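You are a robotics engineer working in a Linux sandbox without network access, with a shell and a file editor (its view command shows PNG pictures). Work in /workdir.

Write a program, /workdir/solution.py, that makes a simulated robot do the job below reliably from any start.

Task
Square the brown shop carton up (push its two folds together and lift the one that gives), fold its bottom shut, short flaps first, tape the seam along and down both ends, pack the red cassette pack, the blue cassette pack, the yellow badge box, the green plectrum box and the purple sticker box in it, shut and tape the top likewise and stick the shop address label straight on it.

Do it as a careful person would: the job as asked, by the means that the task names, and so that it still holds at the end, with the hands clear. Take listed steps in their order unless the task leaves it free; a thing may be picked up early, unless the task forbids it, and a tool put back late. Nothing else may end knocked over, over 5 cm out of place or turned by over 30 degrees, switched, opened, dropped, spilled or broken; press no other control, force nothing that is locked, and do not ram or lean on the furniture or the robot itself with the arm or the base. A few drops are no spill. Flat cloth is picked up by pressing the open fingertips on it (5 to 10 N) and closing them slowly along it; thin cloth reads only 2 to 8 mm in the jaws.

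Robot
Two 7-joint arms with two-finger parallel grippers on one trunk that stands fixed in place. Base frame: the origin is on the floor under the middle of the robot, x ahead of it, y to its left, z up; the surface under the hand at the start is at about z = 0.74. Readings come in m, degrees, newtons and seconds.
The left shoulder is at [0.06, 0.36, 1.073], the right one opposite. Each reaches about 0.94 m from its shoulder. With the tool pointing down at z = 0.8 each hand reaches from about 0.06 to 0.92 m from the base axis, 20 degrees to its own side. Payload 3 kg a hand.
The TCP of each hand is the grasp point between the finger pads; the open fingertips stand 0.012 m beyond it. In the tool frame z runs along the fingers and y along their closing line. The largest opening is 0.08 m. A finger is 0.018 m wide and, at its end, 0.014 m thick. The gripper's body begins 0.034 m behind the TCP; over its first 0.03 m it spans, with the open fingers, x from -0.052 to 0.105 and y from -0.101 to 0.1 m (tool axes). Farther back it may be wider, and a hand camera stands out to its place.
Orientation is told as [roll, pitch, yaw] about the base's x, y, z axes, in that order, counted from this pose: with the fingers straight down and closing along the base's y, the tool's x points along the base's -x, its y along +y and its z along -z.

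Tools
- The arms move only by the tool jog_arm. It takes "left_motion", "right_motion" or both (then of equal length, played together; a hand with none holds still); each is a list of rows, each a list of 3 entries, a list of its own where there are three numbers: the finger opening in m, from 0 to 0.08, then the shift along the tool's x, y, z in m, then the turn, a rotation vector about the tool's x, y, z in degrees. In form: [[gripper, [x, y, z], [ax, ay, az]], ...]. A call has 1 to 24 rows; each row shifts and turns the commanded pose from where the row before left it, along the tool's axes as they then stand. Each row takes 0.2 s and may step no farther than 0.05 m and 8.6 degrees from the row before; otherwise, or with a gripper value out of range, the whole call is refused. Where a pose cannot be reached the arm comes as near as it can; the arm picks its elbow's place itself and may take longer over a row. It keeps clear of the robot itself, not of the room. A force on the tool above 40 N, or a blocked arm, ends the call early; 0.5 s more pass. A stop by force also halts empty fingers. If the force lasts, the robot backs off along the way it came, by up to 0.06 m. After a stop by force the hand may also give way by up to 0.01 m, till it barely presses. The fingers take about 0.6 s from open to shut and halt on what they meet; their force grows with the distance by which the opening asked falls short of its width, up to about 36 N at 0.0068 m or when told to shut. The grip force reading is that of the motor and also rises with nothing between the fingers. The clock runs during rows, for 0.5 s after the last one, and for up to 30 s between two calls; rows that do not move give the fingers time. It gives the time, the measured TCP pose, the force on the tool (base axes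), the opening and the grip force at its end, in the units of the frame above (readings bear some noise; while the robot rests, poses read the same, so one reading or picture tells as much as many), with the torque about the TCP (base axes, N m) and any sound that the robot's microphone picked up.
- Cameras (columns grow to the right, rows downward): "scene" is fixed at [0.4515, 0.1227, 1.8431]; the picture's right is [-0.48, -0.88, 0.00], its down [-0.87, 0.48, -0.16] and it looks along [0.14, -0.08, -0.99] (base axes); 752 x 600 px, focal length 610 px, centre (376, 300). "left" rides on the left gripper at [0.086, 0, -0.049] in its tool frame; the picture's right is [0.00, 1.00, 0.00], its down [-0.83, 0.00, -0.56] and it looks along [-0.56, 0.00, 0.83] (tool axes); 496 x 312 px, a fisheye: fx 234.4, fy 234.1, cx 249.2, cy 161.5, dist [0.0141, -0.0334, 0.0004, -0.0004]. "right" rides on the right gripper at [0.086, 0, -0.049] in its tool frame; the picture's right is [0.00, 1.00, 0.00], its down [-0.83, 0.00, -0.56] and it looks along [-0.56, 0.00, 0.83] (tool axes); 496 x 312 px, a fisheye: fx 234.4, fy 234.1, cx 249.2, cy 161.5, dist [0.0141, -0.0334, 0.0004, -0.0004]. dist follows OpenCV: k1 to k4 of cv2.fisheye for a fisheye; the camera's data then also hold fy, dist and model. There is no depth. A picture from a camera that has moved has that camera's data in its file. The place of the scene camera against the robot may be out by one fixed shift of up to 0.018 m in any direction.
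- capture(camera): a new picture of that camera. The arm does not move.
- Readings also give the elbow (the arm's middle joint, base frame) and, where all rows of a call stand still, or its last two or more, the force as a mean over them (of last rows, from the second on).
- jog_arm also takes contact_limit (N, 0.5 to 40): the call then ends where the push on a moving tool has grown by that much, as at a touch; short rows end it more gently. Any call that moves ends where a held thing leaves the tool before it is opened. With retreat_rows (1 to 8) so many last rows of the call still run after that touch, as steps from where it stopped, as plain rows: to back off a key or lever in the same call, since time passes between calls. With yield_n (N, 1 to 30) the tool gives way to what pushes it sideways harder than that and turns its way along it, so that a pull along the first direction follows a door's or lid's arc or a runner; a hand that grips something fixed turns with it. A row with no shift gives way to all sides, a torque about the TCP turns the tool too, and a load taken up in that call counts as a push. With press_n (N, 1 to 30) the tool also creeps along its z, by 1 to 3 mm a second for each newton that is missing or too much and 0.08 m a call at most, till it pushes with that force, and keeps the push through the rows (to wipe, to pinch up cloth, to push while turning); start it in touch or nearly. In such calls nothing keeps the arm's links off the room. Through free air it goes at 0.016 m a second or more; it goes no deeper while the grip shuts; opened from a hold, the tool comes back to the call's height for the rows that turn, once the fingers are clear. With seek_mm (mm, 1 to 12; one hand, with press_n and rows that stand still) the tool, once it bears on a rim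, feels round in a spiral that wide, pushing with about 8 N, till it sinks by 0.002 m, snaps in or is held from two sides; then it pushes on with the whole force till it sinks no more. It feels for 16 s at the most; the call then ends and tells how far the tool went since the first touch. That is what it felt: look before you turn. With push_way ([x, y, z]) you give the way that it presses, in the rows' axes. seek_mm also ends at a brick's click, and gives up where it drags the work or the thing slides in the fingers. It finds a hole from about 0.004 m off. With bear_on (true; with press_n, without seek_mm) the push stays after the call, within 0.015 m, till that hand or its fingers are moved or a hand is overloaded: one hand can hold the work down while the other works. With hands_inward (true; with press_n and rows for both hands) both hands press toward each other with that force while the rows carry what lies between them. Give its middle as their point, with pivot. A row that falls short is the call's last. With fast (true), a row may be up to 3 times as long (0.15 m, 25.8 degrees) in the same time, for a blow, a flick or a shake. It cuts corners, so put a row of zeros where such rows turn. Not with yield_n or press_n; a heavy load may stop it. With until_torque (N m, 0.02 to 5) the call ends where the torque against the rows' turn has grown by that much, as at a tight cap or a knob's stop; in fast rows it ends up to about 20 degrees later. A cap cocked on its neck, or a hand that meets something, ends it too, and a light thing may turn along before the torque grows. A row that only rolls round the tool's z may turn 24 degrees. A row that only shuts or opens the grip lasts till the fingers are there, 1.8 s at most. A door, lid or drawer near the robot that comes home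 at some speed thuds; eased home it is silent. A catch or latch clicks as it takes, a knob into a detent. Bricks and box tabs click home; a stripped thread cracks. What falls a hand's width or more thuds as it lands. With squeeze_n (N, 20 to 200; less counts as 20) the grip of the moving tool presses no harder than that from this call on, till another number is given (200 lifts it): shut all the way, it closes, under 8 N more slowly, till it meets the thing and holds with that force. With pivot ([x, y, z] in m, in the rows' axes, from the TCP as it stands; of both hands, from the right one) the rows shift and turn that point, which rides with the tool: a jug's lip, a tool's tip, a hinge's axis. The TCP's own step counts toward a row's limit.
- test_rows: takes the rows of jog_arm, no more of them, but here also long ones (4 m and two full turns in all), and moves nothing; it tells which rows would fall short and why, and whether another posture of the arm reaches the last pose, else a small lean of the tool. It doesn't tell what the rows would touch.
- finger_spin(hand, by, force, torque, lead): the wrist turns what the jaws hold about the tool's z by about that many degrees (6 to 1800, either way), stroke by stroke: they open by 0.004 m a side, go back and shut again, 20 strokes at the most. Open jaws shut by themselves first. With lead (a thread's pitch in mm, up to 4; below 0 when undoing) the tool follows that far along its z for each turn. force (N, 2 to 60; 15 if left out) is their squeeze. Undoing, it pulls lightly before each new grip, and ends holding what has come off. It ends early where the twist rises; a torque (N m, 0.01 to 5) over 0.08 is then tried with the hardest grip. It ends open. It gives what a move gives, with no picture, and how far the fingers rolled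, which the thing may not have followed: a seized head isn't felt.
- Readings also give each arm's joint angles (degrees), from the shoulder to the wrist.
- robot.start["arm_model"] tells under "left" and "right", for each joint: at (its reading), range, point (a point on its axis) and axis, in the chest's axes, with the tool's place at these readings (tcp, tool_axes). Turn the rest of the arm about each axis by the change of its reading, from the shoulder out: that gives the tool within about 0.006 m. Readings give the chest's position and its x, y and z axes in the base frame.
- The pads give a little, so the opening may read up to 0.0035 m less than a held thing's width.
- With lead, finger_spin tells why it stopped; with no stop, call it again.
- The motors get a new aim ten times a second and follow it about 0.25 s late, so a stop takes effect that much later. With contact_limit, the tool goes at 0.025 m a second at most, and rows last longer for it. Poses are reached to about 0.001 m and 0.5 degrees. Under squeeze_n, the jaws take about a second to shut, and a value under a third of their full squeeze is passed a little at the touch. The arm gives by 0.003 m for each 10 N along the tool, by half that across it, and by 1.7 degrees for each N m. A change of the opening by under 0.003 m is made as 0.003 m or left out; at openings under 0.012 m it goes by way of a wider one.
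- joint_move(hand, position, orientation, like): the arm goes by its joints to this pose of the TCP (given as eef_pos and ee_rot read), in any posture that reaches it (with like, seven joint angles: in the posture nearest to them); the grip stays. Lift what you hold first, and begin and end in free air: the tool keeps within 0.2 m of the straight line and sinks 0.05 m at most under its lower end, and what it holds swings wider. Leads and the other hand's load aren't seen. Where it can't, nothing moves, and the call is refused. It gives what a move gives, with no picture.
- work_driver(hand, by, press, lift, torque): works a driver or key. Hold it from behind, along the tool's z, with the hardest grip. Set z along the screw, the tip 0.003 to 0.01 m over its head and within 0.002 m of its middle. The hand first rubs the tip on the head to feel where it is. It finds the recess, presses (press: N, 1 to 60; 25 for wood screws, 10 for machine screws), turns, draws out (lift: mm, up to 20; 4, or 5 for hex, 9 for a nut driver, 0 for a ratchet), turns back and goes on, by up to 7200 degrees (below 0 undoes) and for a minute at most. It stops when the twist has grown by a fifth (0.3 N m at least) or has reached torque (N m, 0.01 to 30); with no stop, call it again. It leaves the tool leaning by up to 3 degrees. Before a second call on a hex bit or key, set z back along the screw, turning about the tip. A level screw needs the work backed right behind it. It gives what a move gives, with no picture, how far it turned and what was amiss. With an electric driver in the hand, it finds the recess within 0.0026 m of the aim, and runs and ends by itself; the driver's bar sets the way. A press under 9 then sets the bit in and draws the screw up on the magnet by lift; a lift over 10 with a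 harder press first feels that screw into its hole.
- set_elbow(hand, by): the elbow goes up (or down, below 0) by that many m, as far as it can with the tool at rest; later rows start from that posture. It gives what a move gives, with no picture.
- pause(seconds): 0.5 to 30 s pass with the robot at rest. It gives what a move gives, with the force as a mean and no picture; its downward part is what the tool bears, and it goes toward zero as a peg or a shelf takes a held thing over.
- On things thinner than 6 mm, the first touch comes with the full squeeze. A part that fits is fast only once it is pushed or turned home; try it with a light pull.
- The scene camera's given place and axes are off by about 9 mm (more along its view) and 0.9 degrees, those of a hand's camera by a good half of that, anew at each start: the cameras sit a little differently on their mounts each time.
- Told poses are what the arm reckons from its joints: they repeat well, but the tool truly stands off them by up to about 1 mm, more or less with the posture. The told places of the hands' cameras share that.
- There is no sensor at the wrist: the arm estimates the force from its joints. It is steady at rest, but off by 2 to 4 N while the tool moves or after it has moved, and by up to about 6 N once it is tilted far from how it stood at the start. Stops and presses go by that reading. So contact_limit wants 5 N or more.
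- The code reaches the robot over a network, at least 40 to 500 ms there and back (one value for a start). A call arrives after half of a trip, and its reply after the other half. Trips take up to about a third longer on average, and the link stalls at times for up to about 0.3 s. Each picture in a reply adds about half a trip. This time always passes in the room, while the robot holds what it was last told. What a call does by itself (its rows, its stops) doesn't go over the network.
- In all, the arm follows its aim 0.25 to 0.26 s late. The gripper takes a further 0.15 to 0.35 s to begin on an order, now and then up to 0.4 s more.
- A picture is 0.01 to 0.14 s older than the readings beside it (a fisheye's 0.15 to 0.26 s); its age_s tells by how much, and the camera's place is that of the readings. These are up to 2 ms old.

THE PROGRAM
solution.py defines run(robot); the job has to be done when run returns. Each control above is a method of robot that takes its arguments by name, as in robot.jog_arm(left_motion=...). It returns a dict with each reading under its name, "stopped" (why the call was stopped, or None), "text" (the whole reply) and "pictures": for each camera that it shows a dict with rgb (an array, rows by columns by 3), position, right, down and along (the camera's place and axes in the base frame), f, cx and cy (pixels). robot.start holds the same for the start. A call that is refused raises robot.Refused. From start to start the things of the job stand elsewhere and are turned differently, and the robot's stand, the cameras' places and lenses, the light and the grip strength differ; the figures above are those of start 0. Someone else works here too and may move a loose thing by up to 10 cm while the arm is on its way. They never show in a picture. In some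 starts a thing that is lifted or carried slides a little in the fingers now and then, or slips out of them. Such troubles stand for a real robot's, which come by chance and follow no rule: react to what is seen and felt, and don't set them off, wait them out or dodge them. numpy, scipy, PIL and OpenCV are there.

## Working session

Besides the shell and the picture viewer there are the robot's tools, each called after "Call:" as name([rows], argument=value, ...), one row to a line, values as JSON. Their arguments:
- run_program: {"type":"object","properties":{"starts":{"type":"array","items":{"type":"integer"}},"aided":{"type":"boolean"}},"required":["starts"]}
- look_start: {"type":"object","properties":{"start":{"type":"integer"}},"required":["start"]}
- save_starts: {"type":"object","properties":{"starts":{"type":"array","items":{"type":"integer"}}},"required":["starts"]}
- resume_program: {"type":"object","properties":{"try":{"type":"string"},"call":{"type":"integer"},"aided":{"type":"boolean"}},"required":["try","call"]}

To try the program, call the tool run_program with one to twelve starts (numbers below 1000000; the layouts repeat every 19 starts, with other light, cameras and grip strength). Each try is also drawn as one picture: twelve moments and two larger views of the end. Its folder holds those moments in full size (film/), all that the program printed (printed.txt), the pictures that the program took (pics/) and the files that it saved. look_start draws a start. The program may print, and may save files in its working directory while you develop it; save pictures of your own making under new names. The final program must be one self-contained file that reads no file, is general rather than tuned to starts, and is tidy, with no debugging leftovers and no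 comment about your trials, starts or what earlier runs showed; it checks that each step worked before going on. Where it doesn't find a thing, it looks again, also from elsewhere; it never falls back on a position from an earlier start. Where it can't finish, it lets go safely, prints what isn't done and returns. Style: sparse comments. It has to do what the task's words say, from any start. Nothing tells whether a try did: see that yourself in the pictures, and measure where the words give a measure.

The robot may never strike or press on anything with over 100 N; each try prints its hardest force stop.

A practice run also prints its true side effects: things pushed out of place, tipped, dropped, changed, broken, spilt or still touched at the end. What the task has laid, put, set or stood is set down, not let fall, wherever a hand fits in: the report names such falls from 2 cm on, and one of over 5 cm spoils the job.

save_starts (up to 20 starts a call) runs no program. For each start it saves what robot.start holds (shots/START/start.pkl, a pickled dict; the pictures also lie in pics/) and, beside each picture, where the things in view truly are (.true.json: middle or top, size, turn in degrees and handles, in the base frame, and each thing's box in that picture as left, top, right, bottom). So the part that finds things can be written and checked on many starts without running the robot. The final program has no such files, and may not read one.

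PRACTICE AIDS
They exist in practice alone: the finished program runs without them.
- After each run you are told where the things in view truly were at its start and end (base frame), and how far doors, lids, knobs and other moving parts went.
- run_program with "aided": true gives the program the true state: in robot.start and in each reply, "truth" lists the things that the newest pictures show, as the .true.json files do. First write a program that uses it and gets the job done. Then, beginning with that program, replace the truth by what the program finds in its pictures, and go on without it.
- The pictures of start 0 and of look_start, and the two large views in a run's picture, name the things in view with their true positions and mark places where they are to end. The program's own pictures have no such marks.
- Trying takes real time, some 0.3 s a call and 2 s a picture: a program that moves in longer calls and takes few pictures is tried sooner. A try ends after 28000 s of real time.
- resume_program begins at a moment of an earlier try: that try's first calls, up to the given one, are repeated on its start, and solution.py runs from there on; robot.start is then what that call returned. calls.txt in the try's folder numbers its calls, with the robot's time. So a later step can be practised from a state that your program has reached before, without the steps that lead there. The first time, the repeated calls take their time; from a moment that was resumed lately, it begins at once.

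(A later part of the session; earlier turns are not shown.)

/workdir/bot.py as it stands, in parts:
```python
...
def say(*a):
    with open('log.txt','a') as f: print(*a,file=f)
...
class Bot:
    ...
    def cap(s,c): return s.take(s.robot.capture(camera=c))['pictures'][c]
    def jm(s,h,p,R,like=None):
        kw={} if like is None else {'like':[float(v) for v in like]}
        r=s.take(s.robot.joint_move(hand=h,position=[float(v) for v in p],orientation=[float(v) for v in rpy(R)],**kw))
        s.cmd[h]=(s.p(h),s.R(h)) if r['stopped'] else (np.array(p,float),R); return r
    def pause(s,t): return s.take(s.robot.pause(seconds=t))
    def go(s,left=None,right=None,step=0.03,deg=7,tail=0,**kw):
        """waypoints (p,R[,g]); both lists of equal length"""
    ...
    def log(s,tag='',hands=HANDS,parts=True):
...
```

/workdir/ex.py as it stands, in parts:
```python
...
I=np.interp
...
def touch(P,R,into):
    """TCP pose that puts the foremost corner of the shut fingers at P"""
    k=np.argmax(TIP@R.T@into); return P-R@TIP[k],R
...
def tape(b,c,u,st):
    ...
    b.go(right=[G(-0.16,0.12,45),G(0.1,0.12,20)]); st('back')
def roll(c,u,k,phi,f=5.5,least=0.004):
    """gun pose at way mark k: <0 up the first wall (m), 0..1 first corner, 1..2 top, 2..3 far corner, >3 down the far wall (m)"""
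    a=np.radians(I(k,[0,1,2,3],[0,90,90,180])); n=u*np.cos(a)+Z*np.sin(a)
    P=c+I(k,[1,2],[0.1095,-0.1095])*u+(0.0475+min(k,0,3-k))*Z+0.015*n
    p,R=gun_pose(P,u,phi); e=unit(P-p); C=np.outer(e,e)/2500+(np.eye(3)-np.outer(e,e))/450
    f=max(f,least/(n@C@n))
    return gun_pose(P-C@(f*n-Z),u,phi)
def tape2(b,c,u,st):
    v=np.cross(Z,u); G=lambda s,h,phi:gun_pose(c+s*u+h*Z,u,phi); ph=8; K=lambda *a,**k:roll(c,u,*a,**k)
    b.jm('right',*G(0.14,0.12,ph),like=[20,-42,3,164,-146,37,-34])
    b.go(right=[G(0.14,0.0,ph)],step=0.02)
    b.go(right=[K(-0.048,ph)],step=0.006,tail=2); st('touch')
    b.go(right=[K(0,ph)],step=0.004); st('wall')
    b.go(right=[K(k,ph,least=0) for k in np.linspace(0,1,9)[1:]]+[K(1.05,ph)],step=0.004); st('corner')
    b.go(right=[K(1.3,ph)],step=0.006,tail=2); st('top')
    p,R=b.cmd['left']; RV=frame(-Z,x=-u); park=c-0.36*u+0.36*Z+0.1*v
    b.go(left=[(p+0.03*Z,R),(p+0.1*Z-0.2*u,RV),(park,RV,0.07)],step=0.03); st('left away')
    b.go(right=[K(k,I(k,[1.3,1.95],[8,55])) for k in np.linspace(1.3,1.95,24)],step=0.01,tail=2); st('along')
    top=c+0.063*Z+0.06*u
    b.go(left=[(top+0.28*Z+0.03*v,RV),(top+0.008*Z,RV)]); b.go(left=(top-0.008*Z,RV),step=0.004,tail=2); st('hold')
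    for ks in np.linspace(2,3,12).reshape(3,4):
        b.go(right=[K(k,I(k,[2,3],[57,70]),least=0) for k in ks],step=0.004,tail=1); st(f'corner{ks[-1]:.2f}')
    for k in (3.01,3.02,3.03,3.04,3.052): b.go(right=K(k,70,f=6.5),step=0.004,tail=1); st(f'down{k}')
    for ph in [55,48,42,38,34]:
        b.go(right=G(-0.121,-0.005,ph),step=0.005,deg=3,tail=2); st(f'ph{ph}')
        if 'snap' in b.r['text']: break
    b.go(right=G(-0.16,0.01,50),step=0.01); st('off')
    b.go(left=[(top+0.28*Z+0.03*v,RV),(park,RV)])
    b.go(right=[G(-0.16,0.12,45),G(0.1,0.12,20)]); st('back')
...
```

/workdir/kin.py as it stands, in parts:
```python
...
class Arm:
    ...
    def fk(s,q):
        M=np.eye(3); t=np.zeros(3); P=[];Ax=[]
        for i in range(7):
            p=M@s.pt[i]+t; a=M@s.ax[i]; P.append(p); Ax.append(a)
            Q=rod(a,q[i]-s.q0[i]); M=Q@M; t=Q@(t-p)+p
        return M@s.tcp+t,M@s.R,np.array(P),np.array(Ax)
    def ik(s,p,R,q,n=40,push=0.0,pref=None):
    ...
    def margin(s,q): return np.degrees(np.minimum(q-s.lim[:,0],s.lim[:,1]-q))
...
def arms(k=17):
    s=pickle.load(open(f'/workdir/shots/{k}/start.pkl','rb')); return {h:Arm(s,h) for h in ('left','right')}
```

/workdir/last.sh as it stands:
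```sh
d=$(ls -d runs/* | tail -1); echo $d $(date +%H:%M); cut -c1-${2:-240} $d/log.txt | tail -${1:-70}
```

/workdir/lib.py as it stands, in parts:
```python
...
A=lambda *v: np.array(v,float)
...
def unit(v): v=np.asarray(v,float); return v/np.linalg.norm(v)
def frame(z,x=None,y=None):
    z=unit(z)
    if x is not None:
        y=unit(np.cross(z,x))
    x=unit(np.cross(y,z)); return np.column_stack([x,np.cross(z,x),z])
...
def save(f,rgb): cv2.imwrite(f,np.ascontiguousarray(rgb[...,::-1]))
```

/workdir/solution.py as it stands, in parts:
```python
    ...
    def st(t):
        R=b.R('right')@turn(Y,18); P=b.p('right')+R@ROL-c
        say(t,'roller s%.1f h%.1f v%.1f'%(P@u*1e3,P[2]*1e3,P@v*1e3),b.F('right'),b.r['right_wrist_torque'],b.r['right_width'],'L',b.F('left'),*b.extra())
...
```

```bash
cd /workdir; ./last.sh 50 200
```

```text
runs/072_start17 01:59
touch roller s117.9 h-0.0 v-0.9 [ 0.2 -6.4 -3.7] [-0.93, -0.75, 0.62] 0.0227 L [-3.8  2.6 17.6] heard: rip
wall roller s116.7 h48.4 v0.3 [ 1.4 -3.8 -2.8] [-0.6, -0.42, 0.38] 0.0227 L [-4.   2.8 18.3] heard: rip
corner roller s99.6 h61.9 v0.9 [ 0.8 -0.4  3.1] [-0.19, -0.83, 0.29] 0.0221 L [-3.4  1.8 17.4] heard: rip
top roller s45.4 h61.7 v1.1 [ 1.1 -1.8  4.1] [0.0, -0.73, 0.3] 0.0221 L [-3.4  2.2 17.4] heard: rip, rip
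left away roller s44.4 h61.7 v1.4 [ 0.5 -0.9  5.3] [-0.15, -0.49, 0.41] 0.0221 L [-0.9 -0.8  1. ]
along roller s-99.6 h60.5 v0.7 [ 0.3 -1.1  3.7] [-0.96, -0.31, 0.4] 0.0221 L [-0.7 -1.   1.7] heard: rip, rip
hold roller s-99.9 h60.4 v0.9 [ 2.1 -1.3  3.2] [-0.8, -0.3, 0.44] 0.0221 L [-1.1  3.7 12.7]
corner2.27 roller s-116.4 h59.0 v0.2 [ 1.6 -0.3 -0.8] [-0.29, -0.81, 0.52] 0.0221 L [-1.1  3.4 12.8]
corner2.64 roller s-119.8 h56.4 v0.9 [ 0.6 -1.8 -3.4] [0.11, -0.54, 0.81] 0.0221 L [-1.3  3.6 12.8]
corner3.00 roller s-121.1 h53.5 v0.9 [ 1.1  2.3 -2.1] [-0.17, -0.61, 0.55] 0.0221 L [-1.1  3.  12.7]
down3.01 roller s-120.5 h52.9 v0.6 [ 1.1 10.   7.7] [-0.73, -0.57, 0.59] 0.0221 L [-0.6  0.3 11. ]
down3.02 roller s-122.6 h44.3 v1.3 [ 1.3 15.   9.9] [-0.79, -0.58, 0.59] 0.0229 L [ 0.7 -4.4 10.5]
down3.03 roller s-123.1 h35.2 v1.8 [ 1.8 15.5  8.4] [-1.04, -0.83, 0.65] 0.0242 L [-1.7 -5.6  9.4]
down3.04 roller s-122.0 h26.4 v2.3 [ 1.3 14.7  8.5] [-1.36, -0.85, 0.7] 0.025 L [-1.3 -6.8  9.6]
down3.052 roller s-121.5 h15.3 v1.7 [ 1.2 16.2  9.1] [-1.41, -0.63, 0.64] 0.0262 L [-2.4 -7.1  9.7]
ph55 roller s-123.9 h14.1 v2.6 [ 1.6 20.9 20.4] [-1.99, -0.35, 0.76] 0.0269 L [-2.1 -6.9  9.2]
ph48 roller s-123.0 h17.0 v2.2 [ 3.2 21.2 24.9] [-2.19, -0.5, 0.54] 0.027 L [-1.1 -7.   9.4]
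   STOP stopped in row 4 (right hand): the force on the tool passed its limit at 44 N (the readings are from after the
667.3 abort |L 465,-141,852 F-1,-1,2 w70 |R 463,155,951 F1,-0,-5 w24 | BB90 BT90 BW92 FT90 LT90 LW88 RT90 RW88
```

View /workdir/v/a.png

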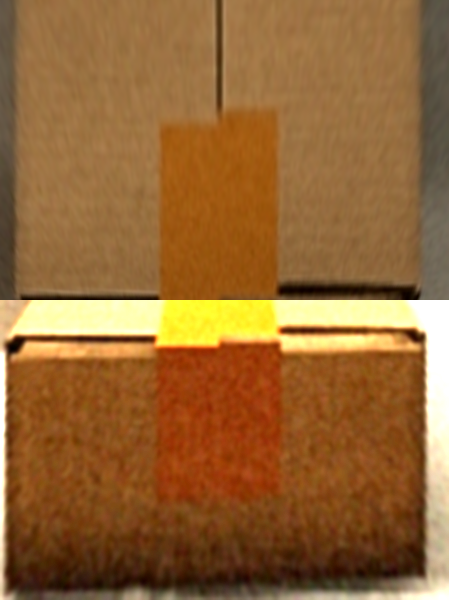

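```bash
cd /workdir; python - <<'E'
s=open('ex.py').read()
a=s.index("    for ks in np.linspace(2,3,12)"); b=s.index("    for k in (3.01,")
s=s[:a]+"""    b.go(right=[K(2,57),K(2.1,58,f=2,least=0)]+[K(k,I(k,[2,3],[57,70]),f=-1,least=-1,gap=0.002) for k in (2.3,2.5,2.75,3)]+[K(3.008,70,f=0,least=-1,gap=0.002)],step=0.004,tail=1); st('round')
    b.go(right=K(3.008,70,f=6.5),step=0.003,tail=1); st('in')
"""+s[b:].replace("(3.01,3.02","(3.014,3.02")
s=s.replace("f=5.5,least=0.004):","f=5.5,least=0.004,gap=0):").replace("*Z+0.015*n","*Z+(0.015+gap)*n").replace("f=-1,least=-1","f=0,least=-1")
open('ex.py','w').write(s)
E
grep -n "" runs/072_start17/calls.txt | sed -n '292,306p'; rm v/a.png
```

```text
292:292 610.5 s joint_move
293:293 612.4 s jog_arm
294:294 614.3 s jog_arm
295:295 617.4 s jog_arm
296:296 620.2 s jog_arm
297:297 623.2 s jog_arm
298:298 627.2 s jog_arm
299:299 631.2 s jog_arm
300:300 635.2 s jog_arm
301:301 638.8 s jog_arm
302:302 642.0 s jog_arm
303:303 645.0 s jog_arm
304:304 646.8 s jog_arm
305:305 649.6 s jog_arm
306:306 652.0 s jog_arm
```

Call:
resume_program(try="069_start17", call=291, aided=true)

```text
start 17: the program ran to its end; ended at 703 s after 41 calls; force stops 0; side effects: none; picture: runs/073_start17/film.png
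truly, at the start (base frame, m): brown shop carton middle [0.472, 0.066, 0.742], turned -92.0 degrees; red cassette pack middle [0.381, 0.33, 0.775], turned -93.0 degrees; brown shop carton inside top [0.43, 0.068, 0.823], turned -92.0 degrees; blue cassette pack middle [0.549, 0.438, 0.775], turned 129.0 degrees; yellow badge box middle [0.57, 0.323, 0.757], turned 136.0 degrees; green plectrum box middle [0.79, -0.01, 0.753], turned 125.0 degrees; purple sticker box middle [0.768, -0.171, 0.755], turned -30.0 degrees; shop address label middle [0.677, 0.302, 0.815], turned -74.0 degrees; brown shop carton back top flap middle [0.555, -0.097, 0.751], turned to 0.0 degrees (shut 90.0, open 0.0); brown shop carton back wall middle [0.466, -0.094, 0.751], turned to 178.0 degrees (shut 90.0, open 0.0); brown shop carton right top flap middle [0.55, -0.127, 0.745], turned to -0.0 degrees (shut 90.0, open 0.0); brown shop carton right wall middle [0.465, -0.124, 0.745], turned to 2.0 degrees (shut 90.0, open 0.0); brown shop carton front top flap middle [0.561, 0.063, 0.742], turned to 0.0 degrees (shut 90.0, open 0.0); brown shop carton left top flap middle [0.558, 0.093, 0.748], turned to 0.0 degrees (shut 90.0, open 0.0); brown shop carton left wall middle [0.473, 0.096, 0.748], turned to 2.0 degrees (shut 90.0, open 0.0); brown shop carton back bottom flap middle [0.377, -0.09, 0.751], turned to 0.0 degrees (shut 90.0, open 0.0)
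truly, at the end (base frame, m): brown shop carton middle [0.549, -0.074, 0.79], turned -90.0 degrees; shop address label middle [0.677, 0.302, 0.815], turned -74.0 degrees; brown shop carton right top flap middle [0.466, -0.148, 0.834], turned to 90.0 degrees (shut 90.0, open 0.0); brown shop carton left top flap middle [0.468, -0.006, 0.834], turned to 90.0 degrees (shut 90.0, open 0.0); brown shop carton right wall middle [0.467, -0.189, 0.79], turned to 88.0 degrees (shut 90.0, open 0.0); brown shop carton left wall middle [0.467, 0.035, 0.79], turned to 88.0 degrees (shut 90.0, open 0.0); red tape gun middle [0.622, -0.435, 0.769], turned 29.0 degrees; brown shop carton back top flap middle [0.426, -0.08, 0.838], turned to 90.3 degrees (shut 90.0, open 0.0); brown shop carton front top flap middle [0.508, -0.074, 0.838], turned to 90.2 degrees (shut 90.0, open 0.0); label feeder middle [0.702, 0.31, 0.777], turned -74.0 degrees; brown shop carton back wall middle [0.385, -0.08, 0.79], turned to 92.0 degrees (shut 90.0, open 0.0)
truly, parts that move: brown shop carton back top flap turns from 90 (shut) to 0 (open) degrees: 0 at the start, 0 to 90.3 on the way, 90.3 at the end; brown shop carton back wall turns from 90 (shut) to 0 (open) degrees: 178 at the start, 92 to 178 on the way, 92 at the end; brown shop carton right top flap turns from 90 (shut) to 0 (open) degrees: -0 at the start, -0 to 90 on the way, 90 at the end; brown shop carton right wall turns from 90 (shut) to 0 (open) degrees: 2 at the start, 2 to 88 on the way, 88 at the end; brown shop carton front top flap turns from 90 (shut) to 0 (open) degrees: 0 at the start, 0 to 90.3 on the way, 90.2 at the end; brown shop carton left top flap turns from 90 (shut) to 0 (open) degrees: 0 at the start, 0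 to 90 on the way, 90 at the end; brown shop carton left wall turns from 90 (shut) to 0 (open) degrees: 2 at the start, 2 to 88 on the way, 88 at the end; brown shop carton back bottom flap turns from 90 (shut) to 0 (open) degrees: 0 at the start, 0 to 90 on the way, 90 at the end
```

```bash
cd /workdir; ./last.sh 50 200
```

```text
runs/073_start17 02:04
touch roller s117.9 h-0.0 v-0.9 [ 0.2 -6.4 -3.7] [-0.93, -0.75, 0.62] 0.0227 L [-3.8  2.6 17.6] heard: rip
wall roller s116.7 h48.4 v0.3 [ 1.4 -3.8 -2.8] [-0.6, -0.42, 0.38] 0.0227 L [-4.   2.8 18.3] heard: rip
corner roller s99.6 h61.9 v0.9 [ 0.8 -0.4  3.1] [-0.19, -0.83, 0.29] 0.0221 L [-3.4  1.8 17.4] heard: rip
top roller s45.1 h61.7 v1.1 [ 1.3 -1.9  4. ] [0.03, -0.66, 0.33] 0.0221 L [-3.2  2.1 17.3] heard: rip, rip
left away roller s44.3 h61.7 v1.5 [ 1.6 -0.6  3.7] [-0.02, -0.67, 0.28] 0.0221 L [ 0.5 -0.7  0.3]
along roller s-100.4 h60.4 v0.9 [ 0.7 -0.7  3.8] [-0.9, -0.4, 0.42] 0.0221 L [ 0.  -1.7  0.7] heard: rip, rip
hold roller s-100.1 h60.3 v0.7 [ 0.8 -0.9  3.5] [-0.82, -0.39, 0.31] 0.0221 L [-1.3  3.1 12.2]
round roller s-126.5 h40.5 v0.4 [ 1.   0.  -5.2] [0.12, -0.55, 0.64] 0.0221 L [-1.2  3.  12.1]
in roller s-121.8 h44.5 v0.5 [ 1.   5.3 -4. ] [0.43, -0.45, 0.33] 0.0226 L [-0.3  0.2 11.3] heard: rip
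down3.014 roller s-121.7 h39.3 v0.4 [ 0.8  4.7 -3.2] [0.46, -0.38, 0.6] 0.0226 L [-0.3  0.1 11.3]
down3.02 roller s-121.6 h33.4 v0.2 [ 1.2  5.  -3.3] [0.45, -0.35, 0.48] 0.0226 L [-0.2  0.1 11.2] heard: rip
down3.03 roller s-121.2 h23.2 v0.3 [ 1.9  4.5 -4.8] [0.44, -0.59, 0.54] 0.0226 L [-0.4  0.1 11.4]
down3.04 roller s-121.1 h13.3 v0.2 [ 0.9  4.3 -4.5] [0.35, -0.77, 0.48] 0.0227 L [-0.3  0.  11.3] heard: rip
down3.052 roller s-120.9 h1.2 v1.2 [ 0.8  4.6 -4.5] [0.58, -0.65, 0.58] 0.0227 L [-0.2 -0.2 11.3] heard: snap, rip
ph55 roller s-119.8 h-4.5 v0.5 [ 1.1 -1.5 -4.6] [0.03, -0.33, 0.53] 0.0227 L [-0.3  0.1 11.4]
ph48 roller s-120.3 h-4.0 v0.6 [ 1.8 -0.3 -4.6] [-0.1, -0.52, 0.42] 0.0227 L [-0.4  0.3 11.5]
ph42 roller s-120.5 h-4.0 v1.0 [ 1.4 -0.5 -4.7] [0.01, -0.41, 0.46] 0.0227 L [-0.4  0.2 11.4]
ph38 roller s-121.4 h-4.5 v1.6 [-0.2 -0.4 -3.4] [0.12, -0.31, 0.43] 0.0227 L [-0.4  0.2 11.4]
ph34 roller s-124.7 h-3.8 v1.3 [-0.2  4.2  0.1] [0.42, -0.31, 0.44] 0.0227 L [ 0.  -0.2 11.1] heard: snap
off roller s-159.8 h10.3 v0.5 [ 1.3 -2.2 -5.5] [0.03, -0.58, 0.57] 0.0227 L [-0.3 -0.4 10.9]
back roller s101.2 h121.1 v-0.6 [-0.1 -1.  -2.4] [0.0, -0.35, 0.36] 0.0226 L [-0.1 -1.3  0.9]
away roller s335.6 h223.7 v302.2 [-1.2  0.1 -3.9] [-0.46, -0.25, -0.17] 0.0222 L [-0.4 -1.   1.3]
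```

View /workdir/v/a.png

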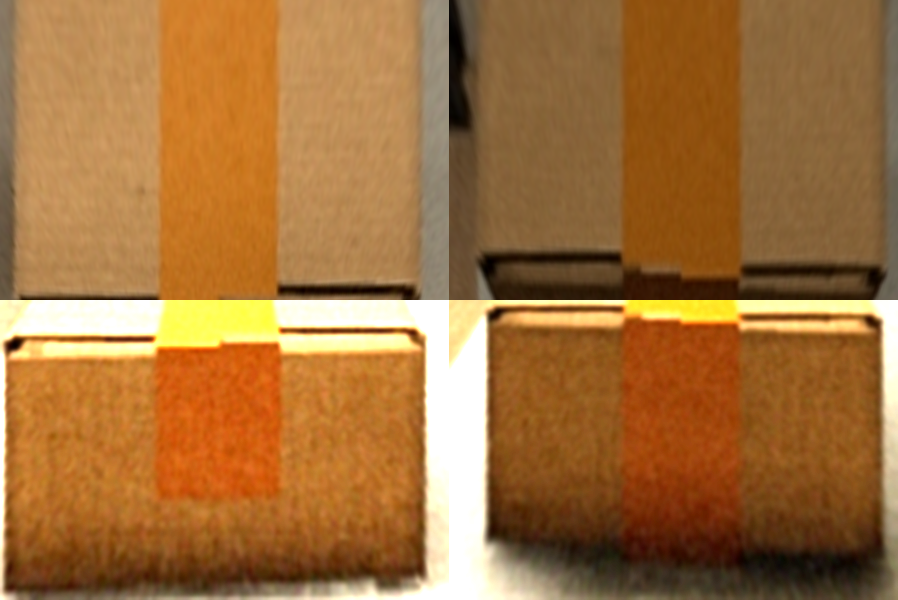

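```bash
cd /workdir
tail -1 runs/073_start17/calls.txt
cat > t1.py <<'E'
from kin import *
import glob
ar=arms(17)
def pose(P,f,al,sg):
    a=np.radians(al); z=np.cos(a)*f-np.sin(a)*Z; R=frame(z,x=sg*np.cross(Z,f)); return P-0.012*z,R
rng=np.random.default_rng(0)
def best(A_,w):
    o=[]
    for i in range(14):
        q=A_.q0+rng.normal(size=7)*0.7*(i>0); q=np.clip(q,*A_.lim.T)
        q,e=A_.ik(*w,q,n=70,push=0.3)
        if e<1e-3: o.append((round(A_.margin(q).min()),np.degrees(q).round().astype(int).tolist(),A_.fk(q)[2][3].round(2).tolist()))
    return max(o) if o else None
for k in range(19):
    T={}
    for f in glob.glob(f'shots/{k}/pics/*.true.json'):
        for t in json.load(open(f))['things']: T[t['name']]=t
    t=T.get('shop address label')
    if not t: print(k,'none'); continue
    a=np.radians(t['yaw']+90); f=A(np.cos(a),np.sin(a),0); P=A(*t['centre'])-0.041*f
    print(k,P.round(2),t['yaw']+90)
    for h in ('left','right'):
        print('   ',h,[ (best(ar[h],pose(P,f,38,sg)) or [None])[:2] for sg in (1,-1)])
c=A(0.467,-0.076,0.85)
for h,f in (('left',-Y),('right',Y)):
    for al in (45,60): print(h,al,[best(ar[h],pose(c+0.038*X-0.04*f,f,al,sg)) for sg in (1,-1)])
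E
python t1.py
```

```text
332 703.1 s jog_arm
0 [0.72 0.16 0.82] -5.0
    left [(23, [-18, 46, 36, 108, -141, 30, 36]), (21, [-99, -76, 118, 105, 143, 21, 15])]
    right [(37, [46, 62, -7, 68, -71, 33, -164]), (37, [46, 62, -6, 68, -71, 33, 16])]
1 [0.7  0.19 0.82] -16.0
    left [(13, [-45, 61, 58, 114, -151, 29, 13]), (12, [67, 53, -50, 113, 152, 27, -27])]
    right [(25, [30, 74, 38, 55, -100, 66, -163]), (31, [49, 68, -2, 56, -63, 50, 15])]
2 [0.77 0.23 0.82] -37.0
    left [(28, [-39, 69, 46, 90, -124, -5, -31]), (49, [-5, 44, 18, 99, 114, 16, -53])]
    right [[None], [None]]
3 [0.58 0.22 0.82] -30.0
    left [(10, [10, 21, 3, 136, 154, 30, 102]), (15, [59, 28, -42, 138, 149, 39, -56])]
    right [(30, [44, 69, 28, 58, -82, 80, -149]), (34, [61, 65, -4, 59, -54, 68, 27])]
4 [0.6  0.12 0.82] 0.0
    left [(29, [23, 27, 3, 126, -135, 30, 64]), (29, [25, 27, 1, 125, -135, 30, -115])]
    right [(52, [67, 47, -26, 99, -82, 21, -141]), (56, [47, 43, -2, 99, -95, 33, 40])]
5 [0.68 0.07 0.82] -13.0
    left [(22, [-3, 42, 29, 109, -142, 27, 43]), (19, [89, 73, -61, 106, 145, 20, 11])]
    right [(50, [30, 49, 13, 91, -93, 46, -146]), (51, [48, 48, -10, 91, -80, 34, 33])]
6 [0.6  0.12 0.82] 13.0
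    left [(49, [43, 29, -14, 125, -113, 31, 62]), (29, [95, 69, -54, 115, 125, -4, 50])]
    right [(53, [52, 43, -11, 100, -111, 20, -131]), (52, [53, 43, -12, 100, -111, 19, 49])]
7 [0.56 0.07 0.82] 0.0
    left [(37, [50, 27, -16, 127, -127, 27, 69]), (37, [33, 26, 1, 128, -127, 33, -117])]
    right [(61, [49, 36, -4, 112, -103, 33, -131]), (62, [52, 36, -8, 112, -102, 32, 50])]
8 [0.8  0.08 0.82] -9.0
    left [(41, [18, 54, 0, 78, -122, 8, 37]), (31, [54, 68, -35, 73, 125, 0, 8])]
    right [(33, [35, 66, -2, 60, -73, 33, -170]), (33, [38, 66, -7, 61, -67, 30, 9])]
9 [0.68 0.03 0.82] -1.0
    left [(46, [32, 40, -4, 104, -118, 23, 50]), (47, [37, 40, -10, 103, -117, 21, -127])]
    right [(55, [32, 44, 3, 98, -106, 29, -140]), (55, [38, 44, -5, 98, -103, 26, 41])]
10 [0.65 0.01 0.82] -2.0
    left [(49, [53, 41, -24, 105, -115, 16, 59]), (43, [62, 45, -34, 104, -114, 10, -115])]
    right [(56, [40, 39, -6, 106, -108, 27, -132]), (56, [47, 40, -15, 105, -106, 23, 50])]
11 [0.81 0.01 0.82] 29.0
    left [(35, [40, 64, -14, 64, -56, 42, 16]), (34, [24, 65, 14, 63, -81, 53, -160])]
    right [(34, [44, 65, -19, 66, 113, 6, -5]), (28, [13, 67, 9, 62, -107, -5, 2])]
12 [0.67 0.09 0.82] -1.0
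    left [(35, [31, 36, -6, 110, -129, 22, 60]), (35, [31, 36, -7, 110, -129, 21, -120])]
    right [(40, [3, 59, 47, 95, -120, 56, -154]), (52, [44, 47, -6, 92, -94, 28, 35])]
13 [0.8  0.13 0.82] -1.0
    left [(41, [16, 50, -2, 86, -123, 12, 43]), (30, [58, 69, -43, 80, 128, 1, 15])]
    right [[None], (25, [44, 74, -17, 50, -49, 25, -5])]
14 [0.63 0.13 0.82] 5.0
    left [(36, [13, 30, 11, 122, -128, 33, 57]), (24, [95, 75, -60, 114, 138, 9, 34])]
    right [(52, [48, 47, -7, 93, -96, 26, -143]), (52, [52, 47, -12, 93, -94, 23, 37])]
15 [0.56 0.07 0.82] 0.0
    left [(37, [62, 30, -29, 126, -127, 23, 75]), (29, [-28, 49, 61, 133, -135, 62, -142])]
    right [(18, [-70, -80, 121, 111, 81, 6, 101]), (62, [52, 36, -8, 112, -102, 31, 50])]
16 [0.66 0.17 0.82] 0.0
    left [(24, [-16, 37, 34, 120, -140, 35, 47]), (24, [-8, 34, 26, 120, -140, 32, -128])]
    right [(44, [47, 55, -3, 79, -82, 32, -155]), (44, [50, 55, -8, 79, -79, 30, 24])]
17 [0.64 0.29 0.82] 16.0
    left [(27, [3, 26, 6, 128, -137, 31, 65]), (27, [-33, 33, 41, 131, -137, 43, -130])]
    right [(30, [40, 69, 18, 58, -92, 34, -173]), (31, [57, 68, -13, 59, -62, 22, 3])]
18 [0.68 0.12 0.82] -8.0
    left [(21, [-25, 48, 47, 115, -143, 36, 32]), (18, [-91, -76, 117, 110, 146, 22, 15])]
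    right [(44, [31, 55, 16, 82, -93, 46, -152]), (46, [44, 53, -1, 82, -82, 37, 27])]
left 45 [(35, [-29, 53, 60, 133, -16, 2, -152], [0.34, 0.43, 1.23]), (49, [80, 33, -47, 125, 101, 54, -40], [0.16, 0.16, 1.31])]
left 60 [(47, [-26, 49, 59, 127, -45, 16, -120], [0.33, 0.41, 1.25]), (50, [56, 24, -17, 124, 70, 30, -20], [0.19, 0.21, 1.33])]
right 45 [(37, [57, 20, -39, 137, 87, 53, -52], [0.19, -0.25, 1.35]), (30, [122, -53, -112, 144, -16, 11, -166], [0.27, -0.55, 1.24])]
right 60 [(36, [32, 14, -7, 138, 65, 32, -33], [0.2, -0.29, 1.36]), (32, [127, -45, -114, 142, -37, 17, -141], [0.27, -0.51, 1.27])]
```

```bash
cd /workdir; cat > solution.py <<'E'
import sys; sys.path.insert(0,'/workdir')
from ex import *
def pose(P,f,al,sg=1):
    a=np.radians(al); z=np.cos(a)*f-np.sin(a)*Z; R=frame(z,x=sg*np.cross(Z,f)); return P-0.012*z,R
def run(robot):
    b=Bot(robot); b.g={'left':0.07,'right':0.08}
    c=A(0.467,-0.076,0.790); u=-Y; v=X; pics=[]
    def st(t):
        pics.append(b.cap('right')['rgb']); b.log(t,['right'],False); t=b.T.get('shop address label'); say('   ',t and {k:t[k] for k in t if k!='name'},'shop address label' in b.seen)
    b.jm('left',A(0.25,0.36,1.1),rot(0,0,0),like=[0,-20,0,150,0,50,42])
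    L=A(0.677,0.302,0.815); f=A(np.cos(np.radians(16)),np.sin(np.radians(16)),0); P=L-0.041*f
    p,R=pose(P,f,38)
    try:
        b.jm('right',p-0.06*R[:,2]+0.1*Z,R,like=[40,69,18,58,-92,34,-173])
        b.go(right=(p-0.04*R[:,2],R,0.03),tail=2); st('before')
        b.go(right=(p,R),step=0.008,tail=2); st('in')
        b.go(right=(p,R,0.0),tail=5,squeeze_n=20); st('shut')
        b.go(right=(p+0.01*Z,R),step=0.004,tail=1); st('up1')
        b.go(right=(p+0.03*Z,R),step=0.004,tail=1); st('up3')
        b.go(right=(p+0.06*Z,R),step=0.004,tail=1); st('up6')
        b.go(right=(p+0.10*Z-0.01*f,R),step=0.005,tail=1); st('up10')
        b.go(right=(p+0.15*Z-0.05*f,R),step=0.01,tail=3); st('up15')
    finally:
        pics+=[pics[-1]*0]*(-len(pics)%3); save('/workdir/v/a.png',np.vstack([np.hstack(pics[i:i+3]) for i in range(0,len(pics),3)]))
E
```

```text
(no output)
```

Call:
resume_program(try="073_start17", call=332, aided=true)

```text
start 17: the program ran to its end; ended at 727 s after 18 calls; force stops 0; side effects: shop label is still touched; picture: runs/074_start17/film.png
truly, at the start (base frame, m): brown shop carton middle [0.472, 0.066, 0.742], turned -92.0 degrees; red cassette pack middle [0.381, 0.33, 0.775], turned -93.0 degrees; brown shop carton inside top [0.43, 0.068, 0.823], turned -92.0 degrees; blue cassette pack middle [0.549, 0.438, 0.775], turned 129.0 degrees; yellow badge box middle [0.57, 0.323, 0.757], turned 136.0 degrees; green plectrum box middle [0.79, -0.01, 0.753], turned 125.0 degrees; purple sticker box middle [0.768, -0.171, 0.755], turned -30.0 degrees; shop address label middle [0.677, 0.302, 0.815], turned -74.0 degrees; brown shop carton back top flap middle [0.555, -0.097, 0.751], turned to 0.0 degrees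 (shut 90.0, open 0.0); brown shop carton back wall middle [0.466, -0.094, 0.751], turned to 178.0 degrees (shut 90.0, open 0.0); brown shop carton right top flap middle [0.55, -0.127, 0.745], turned to -0.0 degrees (shut 90.0, open 0.0); brown shop carton right wall middle [0.465, -0.124, 0.745], turned to 2.0 degrees (shut 90.0, open 0.0); brown shop carton front top flap middle [0.561, 0.063, 0.742], turned to 0.0 degrees (shut 90.0, open 0.0); brown shop carton left top flap middle [0.558, 0.093, 0.748], turned to 0.0 degrees (shut 90.0, open 0.0); brown shop carton left wall middle [0.473, 0.096, 0.748], turned to 2.0 degrees (shut 90.0, open 0.0); brown shop carton back bottom flap middle [0.377, -0.09, 0.751], turned to 0.0 degrees (shut 90.0, open 0.0)
truly, at the end (base frame, m): brown shop carton middle [0.549, -0.074, 0.79], turned -90.0 degrees; shop address label middle [0.615, 0.284, 0.934], turned -74.0 degrees; label feeder middle [0.702, 0.31, 0.777], turned -74.0 degrees; brown shop carton left wall middle [0.467, 0.035, 0.79], turned to 88.0 degrees (shut 90.0, open 0.0); brown shop carton left top flap middle [0.468, -0.006, 0.834], turned to 90.0 degrees (shut 90.0, open 0.0); brown shop carton front top flap middle [0.508, -0.074, 0.838], turned to 90.2 degrees (shut 90.0, open 0.0); brown shop carton back top flap middle [0.426, -0.08, 0.838], turned to 90.3 degrees (shut 90.0, open 0.0); brown shop carton back wall middle [0.385, -0.08, 0.79], turned to 92.0 degrees (shut 90.0, open 0.0)
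truly, parts that move: brown shop carton back top flap turns from 90 (shut) to 0 (open) degrees: 0 at the start, 0 to 90.3 on the way, 90.3 at the end; brown shop carton back wall turns from 90 (shut) to 0 (open) degrees: 178 at the start, 92 to 178 on the way, 92 at the end; brown shop carton right top flap turns from 90 (shut) to 0 (open) degrees: -0 at the start, -0 to 90 on the way, 90 at the end; brown shop carton right wall turns from 90 (shut) to 0 (open) degrees: 2 at the start, 2 to 88 on the way, 88 at the end; brown shop carton front top flap turns from 90 (shut) to 0 (open) degrees: 0 at the start, 0 to 90.3 on the way, 90.2 at the end; brown shop carton left top flap turns from 90 (shut) to 0 (open) degrees: 0 at the start, 0 to 90 on the way, 90 at the end; brown shop carton left wall turns from 90 (shut) to 0 (open) degrees: 2 at the start, 2 to 88 on the way, 88 at the end; brown shop carton back bottom flap turns from 90 (shut) to 0 (open) degrees: 0 at the start, 0 to 90 on the way, 90 at the end
```

```bash
cd /workdir; ./last.sh 50 200
```

```text
runs/074_start17 02:10
710.5 before |R 599,279,847 F1,-2,2 w30
    {'centre': [0.677, 0.302, 0.815], 'size': [0.076, 0.114, 0.0], 'yaw': -74.0, 'tilt': 0, 'foot_top_z': [0.814, 0.816]} True
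712.6 in |R 629,288,822 F-1,-0,1 w30
    {'centre': [0.677, 0.302, 0.815], 'size': [0.076, 0.114, 0.0], 'yaw': -74.0, 'tilt': 0, 'foot_top_z': [0.814, 0.816]} True
715.0 shut |R 630,288,831 F-1,-2,13 w3
    {'centre': [0.679, 0.303, 0.824], 'size': [0.076, 0.114, 0.0], 'yaw': -74.0, 'tilt': 0, 'foot_top_z': [0.815, 0.833]} True
716.5 up1 |R 633,289,836 F8,6,3 w0
    {'centre': [0.68, 0.303, 0.827], 'size': [0.076, 0.114, 0.0], 'yaw': -74.0, 'tilt': 0, 'foot_top_z': [0.815, 0.838]} True
718.5 up3 |R 629,288,853 F-0,-0,0 w0
    {'centre': [0.675, 0.302, 0.835], 'size': [0.076, 0.114, 0.0], 'yaw': -74.0, 'tilt': 19, 'foot_top_z': [0.815, 0.855]} True
721.0 up6 |R 629,288,883 F-1,-2,-1 w0
    {'centre': [0.669, 0.3, 0.85], 'size': [0.076, 0.114, 0.0], 'yaw': -74.0, 'tilt': 39, 'foot_top_z': [0.815, 0.885]} True
723.7 up10 |R 620,286,922 F1,0,1 w0
    {'centre': [0.654, 0.296, 0.883], 'size': [0.076, 0.114, 0.0], 'yaw': -74.0, 'tilt': 50, 'foot_top_z': [0.842, 0.925]} True
726.4 up15 |R 581,274,973 F0,-1,-0 w0
    {'centre': [0.615, 0.284, 0.934], 'size': [0.076, 0.114, 0.0], 'yaw': -74.0, 'tilt': 50, 'foot_top_z': [0.892, 0.975]} True
```

View /workdir/v/a.png

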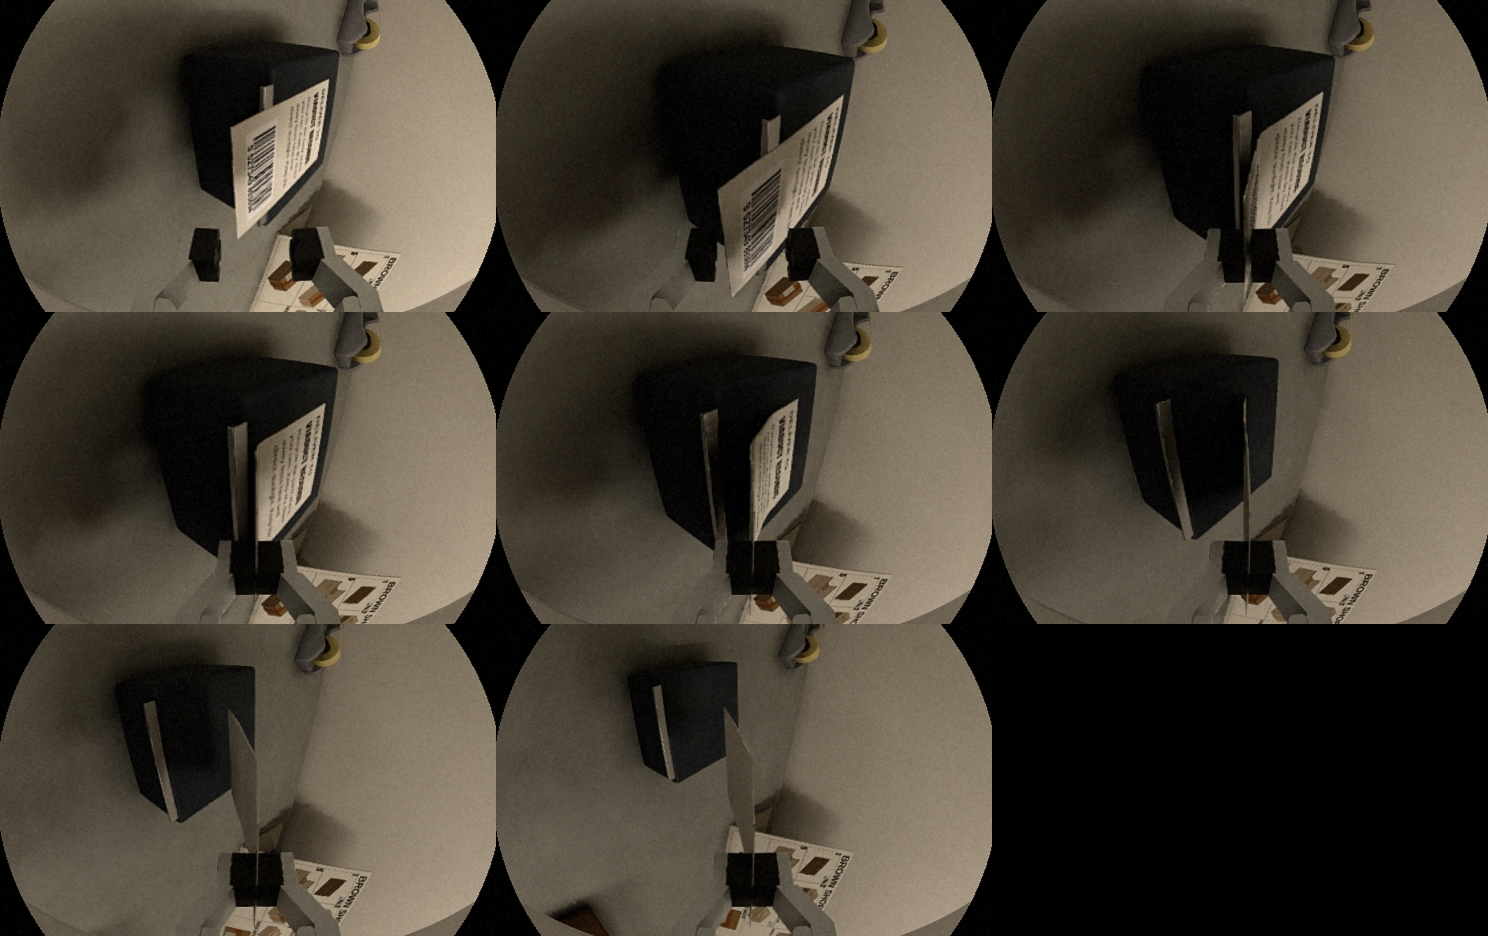

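```bash
cd /workdir
cat > solution.py <<'E'
import sys; sys.path.insert(0,'/workdir')
from ex import *
def pose(P,f,al,sg=1):
    a=np.radians(al); z=np.cos(a)*f-np.sin(a)*Z; R=frame(z,x=sg*np.cross(Z,f)); return P,R
def run(robot):
    b=Bot(robot); b.g={'left':0.0,'right':0.0}
    c=A(0.467,-0.076,0.790); u=-Y; v=X; pics=[]
    def st(t,h='right'):
        pics.append(b.cap(h)['rgb']); b.log(t,parts=False); t=b.T.get('shop address label'); say('   ',t and {k:t[k] for k in t if k!='name'},'shop address label' in b.seen)
    f=-u; M=c+0.0505*Z+0.038*v; E=M+0.057*f
    try:
        b.jm('right',*pose(E-0.061*f+0.17*Z,f,45),like=[57,20,-39,137,87,53,-52]); b.pause(1); st('over')
        b.go(right=pose(E-0.061*f+0.095*Z,f,45),step=0.015,tail=2); st('near')
        b.go(right=pose(E-0.061*f+0.086*Z,f,45),step=0.004,tail=2); st('touch')
        b.go(right=[pose(E-x*f+z*Z,f,45) for x,z in ((0.070,0.072),(0.082,0.055))],step=0.004,tail=1); st('half')
        b.go(right=[pose(E-x*f+z*Z,f,45) for x,z in ((0.092,0.04),(0.099,0.026))],step=0.004,tail=1); st('laid')
        R=frame(-Z-0.7*f,x=f); T=lambda s,h,w=0:touch(M+s*f+h*Z+w*v,R,-Z)
        b.jm('left',*T(0.06,0.12),like=[7,14,32,114,-9,55,-46]); b.go(left=T(0.035,0.008)+(0.0,)); b.go(left=T(0.035,-0.002),step=0.003,tail=2); st('pressed')
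        p,Rr=b.cmd['right']
        b.go(right=(p,Rr,0.008),tail=4); st('open')
        b.go(right=(p-0.015*f+0.006*Z,Rr),step=0.003,tail=1); st('out1')
        b.go(right=(p-0.05*f+0.03*Z,Rr),step=0.005,tail=1); st('out2')
        b.go(right=(p-0.15*f+0.15*Z,Rr))
        b.go(left=T(0.035,0.05)); st('lifted','left')
        for s in (0.0,-0.02,-0.045):
            b.go(left=[T(s+0.01,0.04),T(s,0.008)]); b.go(left=T(s,-0.002),step=0.003,tail=2); b.log('press',['left'],False); b.go(left=T(s,0.04))
        b.go(left=T(0.1,0.12)); st('done','left')
    finally:
        pics+=[pics[-1]*0]*(-len(pics)%3); save('/workdir/v/a.png',np.vstack([np.hstack(pics[i:i+3]) for i in range(0,len(pics),3)]))
E
```

```text
(no output)
```

Call:
resume_program(try="074_start17", call=350, aided=true)

```text
start 17: the program crashed; ended at 727 s after 1 calls; force stops 0; side effects: shop label is still touched; picture: runs/075_start17/film.png
truly, at the start (base frame, m): brown shop carton middle [0.472, 0.066, 0.742], turned -92.0 degrees; red cassette pack middle [0.381, 0.33, 0.775], turned -93.0 degrees; brown shop carton inside top [0.43, 0.068, 0.823], turned -92.0 degrees; blue cassette pack middle [0.549, 0.438, 0.775], turned 129.0 degrees; yellow badge box middle [0.57, 0.323, 0.757], turned 136.0 degrees; green plectrum box middle [0.79, -0.01, 0.753], turned 125.0 degrees; purple sticker box middle [0.768, -0.171, 0.755], turned -30.0 degrees; shop address label middle [0.677, 0.302, 0.815], turned -74.0 degrees; brown shop carton back top flap middle [0.555, -0.097, 0.751], turned to 0.0 degrees (shut 90.0, open 0.0); brown shop carton back wall middle [0.466, -0.094, 0.751], turned to 178.0 degrees (shut 90.0, open 0.0); brown shop carton right top flap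 middle [0.55, -0.127, 0.745], turned to -0.0 degrees (shut 90.0, open 0.0); brown shop carton right wall middle [0.465, -0.124, 0.745], turned to 2.0 degrees (shut 90.0, open 0.0); brown shop carton front top flap middle [0.561, 0.063, 0.742], turned to 0.0 degrees (shut 90.0, open 0.0); brown shop carton left top flap middle [0.558, 0.093, 0.748], turned to 0.0 degrees (shut 90.0, open 0.0); brown shop carton left wall middle [0.473, 0.096, 0.748], turned to 2.0 degrees (shut 90.0, open 0.0); brown shop carton back bottom flap middle [0.377, -0.09, 0.751], turned to 0.0 degrees (shut 90.0, open 0.0)
truly, at the end (base frame, m): brown shop carton middle [0.549, -0.074, 0.79], turned -90.0 degrees; shop address label middle [0.615, 0.284, 0.934], turned -74.0 degrees; label feeder middle [0.702, 0.31, 0.777], turned -74.0 degrees; brown shop carton left wall middle [0.467, 0.035, 0.79], turned to 88.0 degrees (shut 90.0, open 0.0); brown shop carton left top flap middle [0.468, -0.006, 0.834], turned to 90.0 degrees (shut 90.0, open 0.0); brown shop carton front top flap middle [0.508, -0.074, 0.838], turned to 90.2 degrees (shut 90.0, open 0.0); brown shop carton back top flap middle [0.426, -0.08, 0.838], turned to 90.3 degrees (shut 90.0, open 0.0); brown shop carton back wall middle [0.385, -0.08, 0.79], turned to 92.0 degrees (shut 90.0, open 0.0)
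truly, parts that move: brown shop carton back top flap turns from 90 (shut) to 0 (open) degrees: 0 at the start, 0 to 90.3 on the way, 90.3 at the end; brown shop carton back wall turns from 90 (shut) to 0 (open) degrees: 178 at the start, 92 to 178 on the way, 92 at the end; brown shop carton right top flap turns from 90 (shut) to 0 (open) degrees: -0 at the start, -0 to 90 on the way, 90 at the end; brown shop carton right wall turns from 90 (shut) to 0 (open) degrees: 2 at the start, 2 to 88 on the way, 88 at the end; brown shop carton front top flap turns from 90 (shut) to 0 (open) degrees: 0 at the start, 0 to 90.2 on the way, 90.2 at the end; brown shop carton left top flap turns from 90 (shut) to 0 (open) degrees: 0 at the start, 0 to 90 on the way, 90 at the end; brown shop carton left wall turns from 90 (shut) to 0 (open) degrees: 2 at the start, 2 to 88 on the way, 88 at the end; brown shop carton back bottom flap turns from 90 (shut) to 0 (open) degrees: 0 at the start, 0 to 0 on the way, 0 at the end
Traceback (most recent call last):
  File "solution.py", line 12, in run
    b.jm('right',*pose(E-0.061*f+0.17*Z,f,45),like=[57,20,-39,137,87,53,-52]); b.pause(1); st('over')
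    ~~~~^^^^^^^^^^^^^^^^^^^^^^^^^^^^^^^^^^^^^^^^^^^^^^^^^^^^^^^^^^^^^^^^^^^^^
  File "/workdir/bot.py", line 23, in jm
    r=s.take(s.robot.joint_move(hand=h,position=[float(v) for v in p],orientation=[float(v) for v in rpy(R)],**kw))
             ~~~~~~~~~~~~~~~~~~^^^^^^^^^^^^^^^^^^^^^^^^^^^^^^^^^^^^^^^^^^^^^^^^^^^^^^^^^^^^^^^^^^^^^^^^^^^^^^^^^^^
Refused: it found no way there; nothing moved

During handling of the above exception, another exception occurred:

Traceback (most recent call last):
  File "solution.py", line 29, in run
    pics+=[pics[-1]*0]*(-len(pics)%3); save('/workdir/v/a.png',np.vstack([np.hstack(pics[i:i+3]) for i in range(0,len(pics),3)]))
           ~~~~^^^^
IndexError: list index out of range
```

```bash
cd /workdir; ./last.sh 50 200
```

```text
runs/075_start17 02:12cut: runs/075_start17/log.txt: No such file or directory
```

View /workdir/v/a.png

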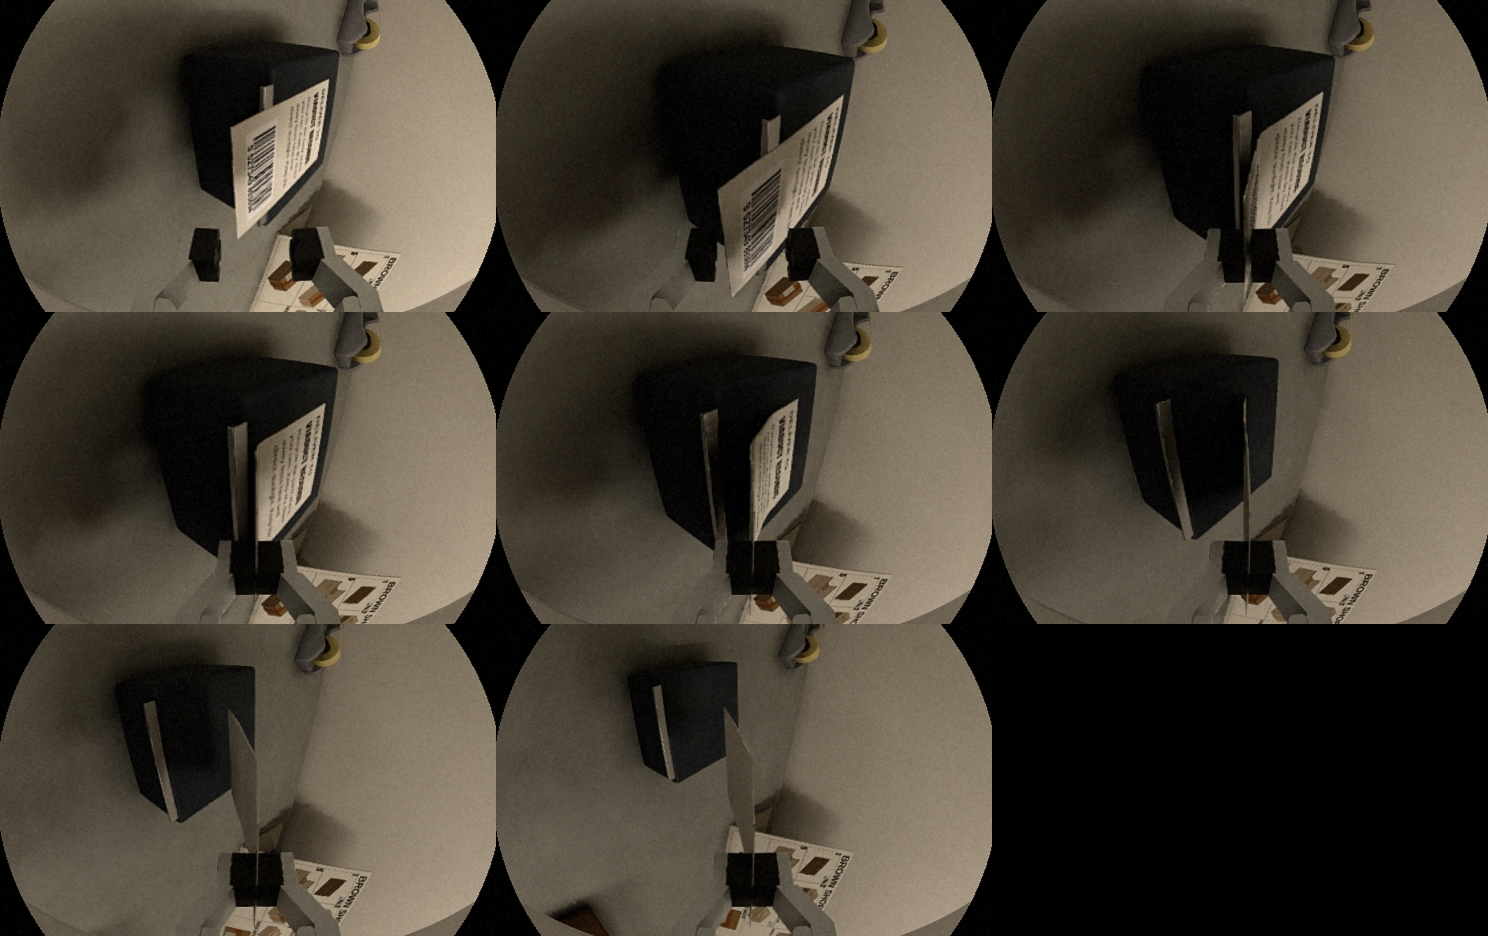

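```bash
cd /workdir; rm v/a.png; python - <<'E'
s=open('solution.py').read()
s=s.replace("b.jm('right',*pose(E-0.061*f+0.17*Z,f,45),like=[57,20,-39,137,87,53,-52]);","f0=A(np.cos(np.radians(16)),np.sin(np.radians(16)),0); b.go(right=[pose(A(0.52,0.12,1.04),f0,70),pose(A(0.5,0.0,1.05),unit(f0+f),90),pose(E-0.061*f+0.2*Z,f,70),pose(E-0.061*f+0.17*Z,f,45)]); say(b.r['right_joint angles']);")
open('solution.py','w').write(s)
E
```

```text
(no output)
```

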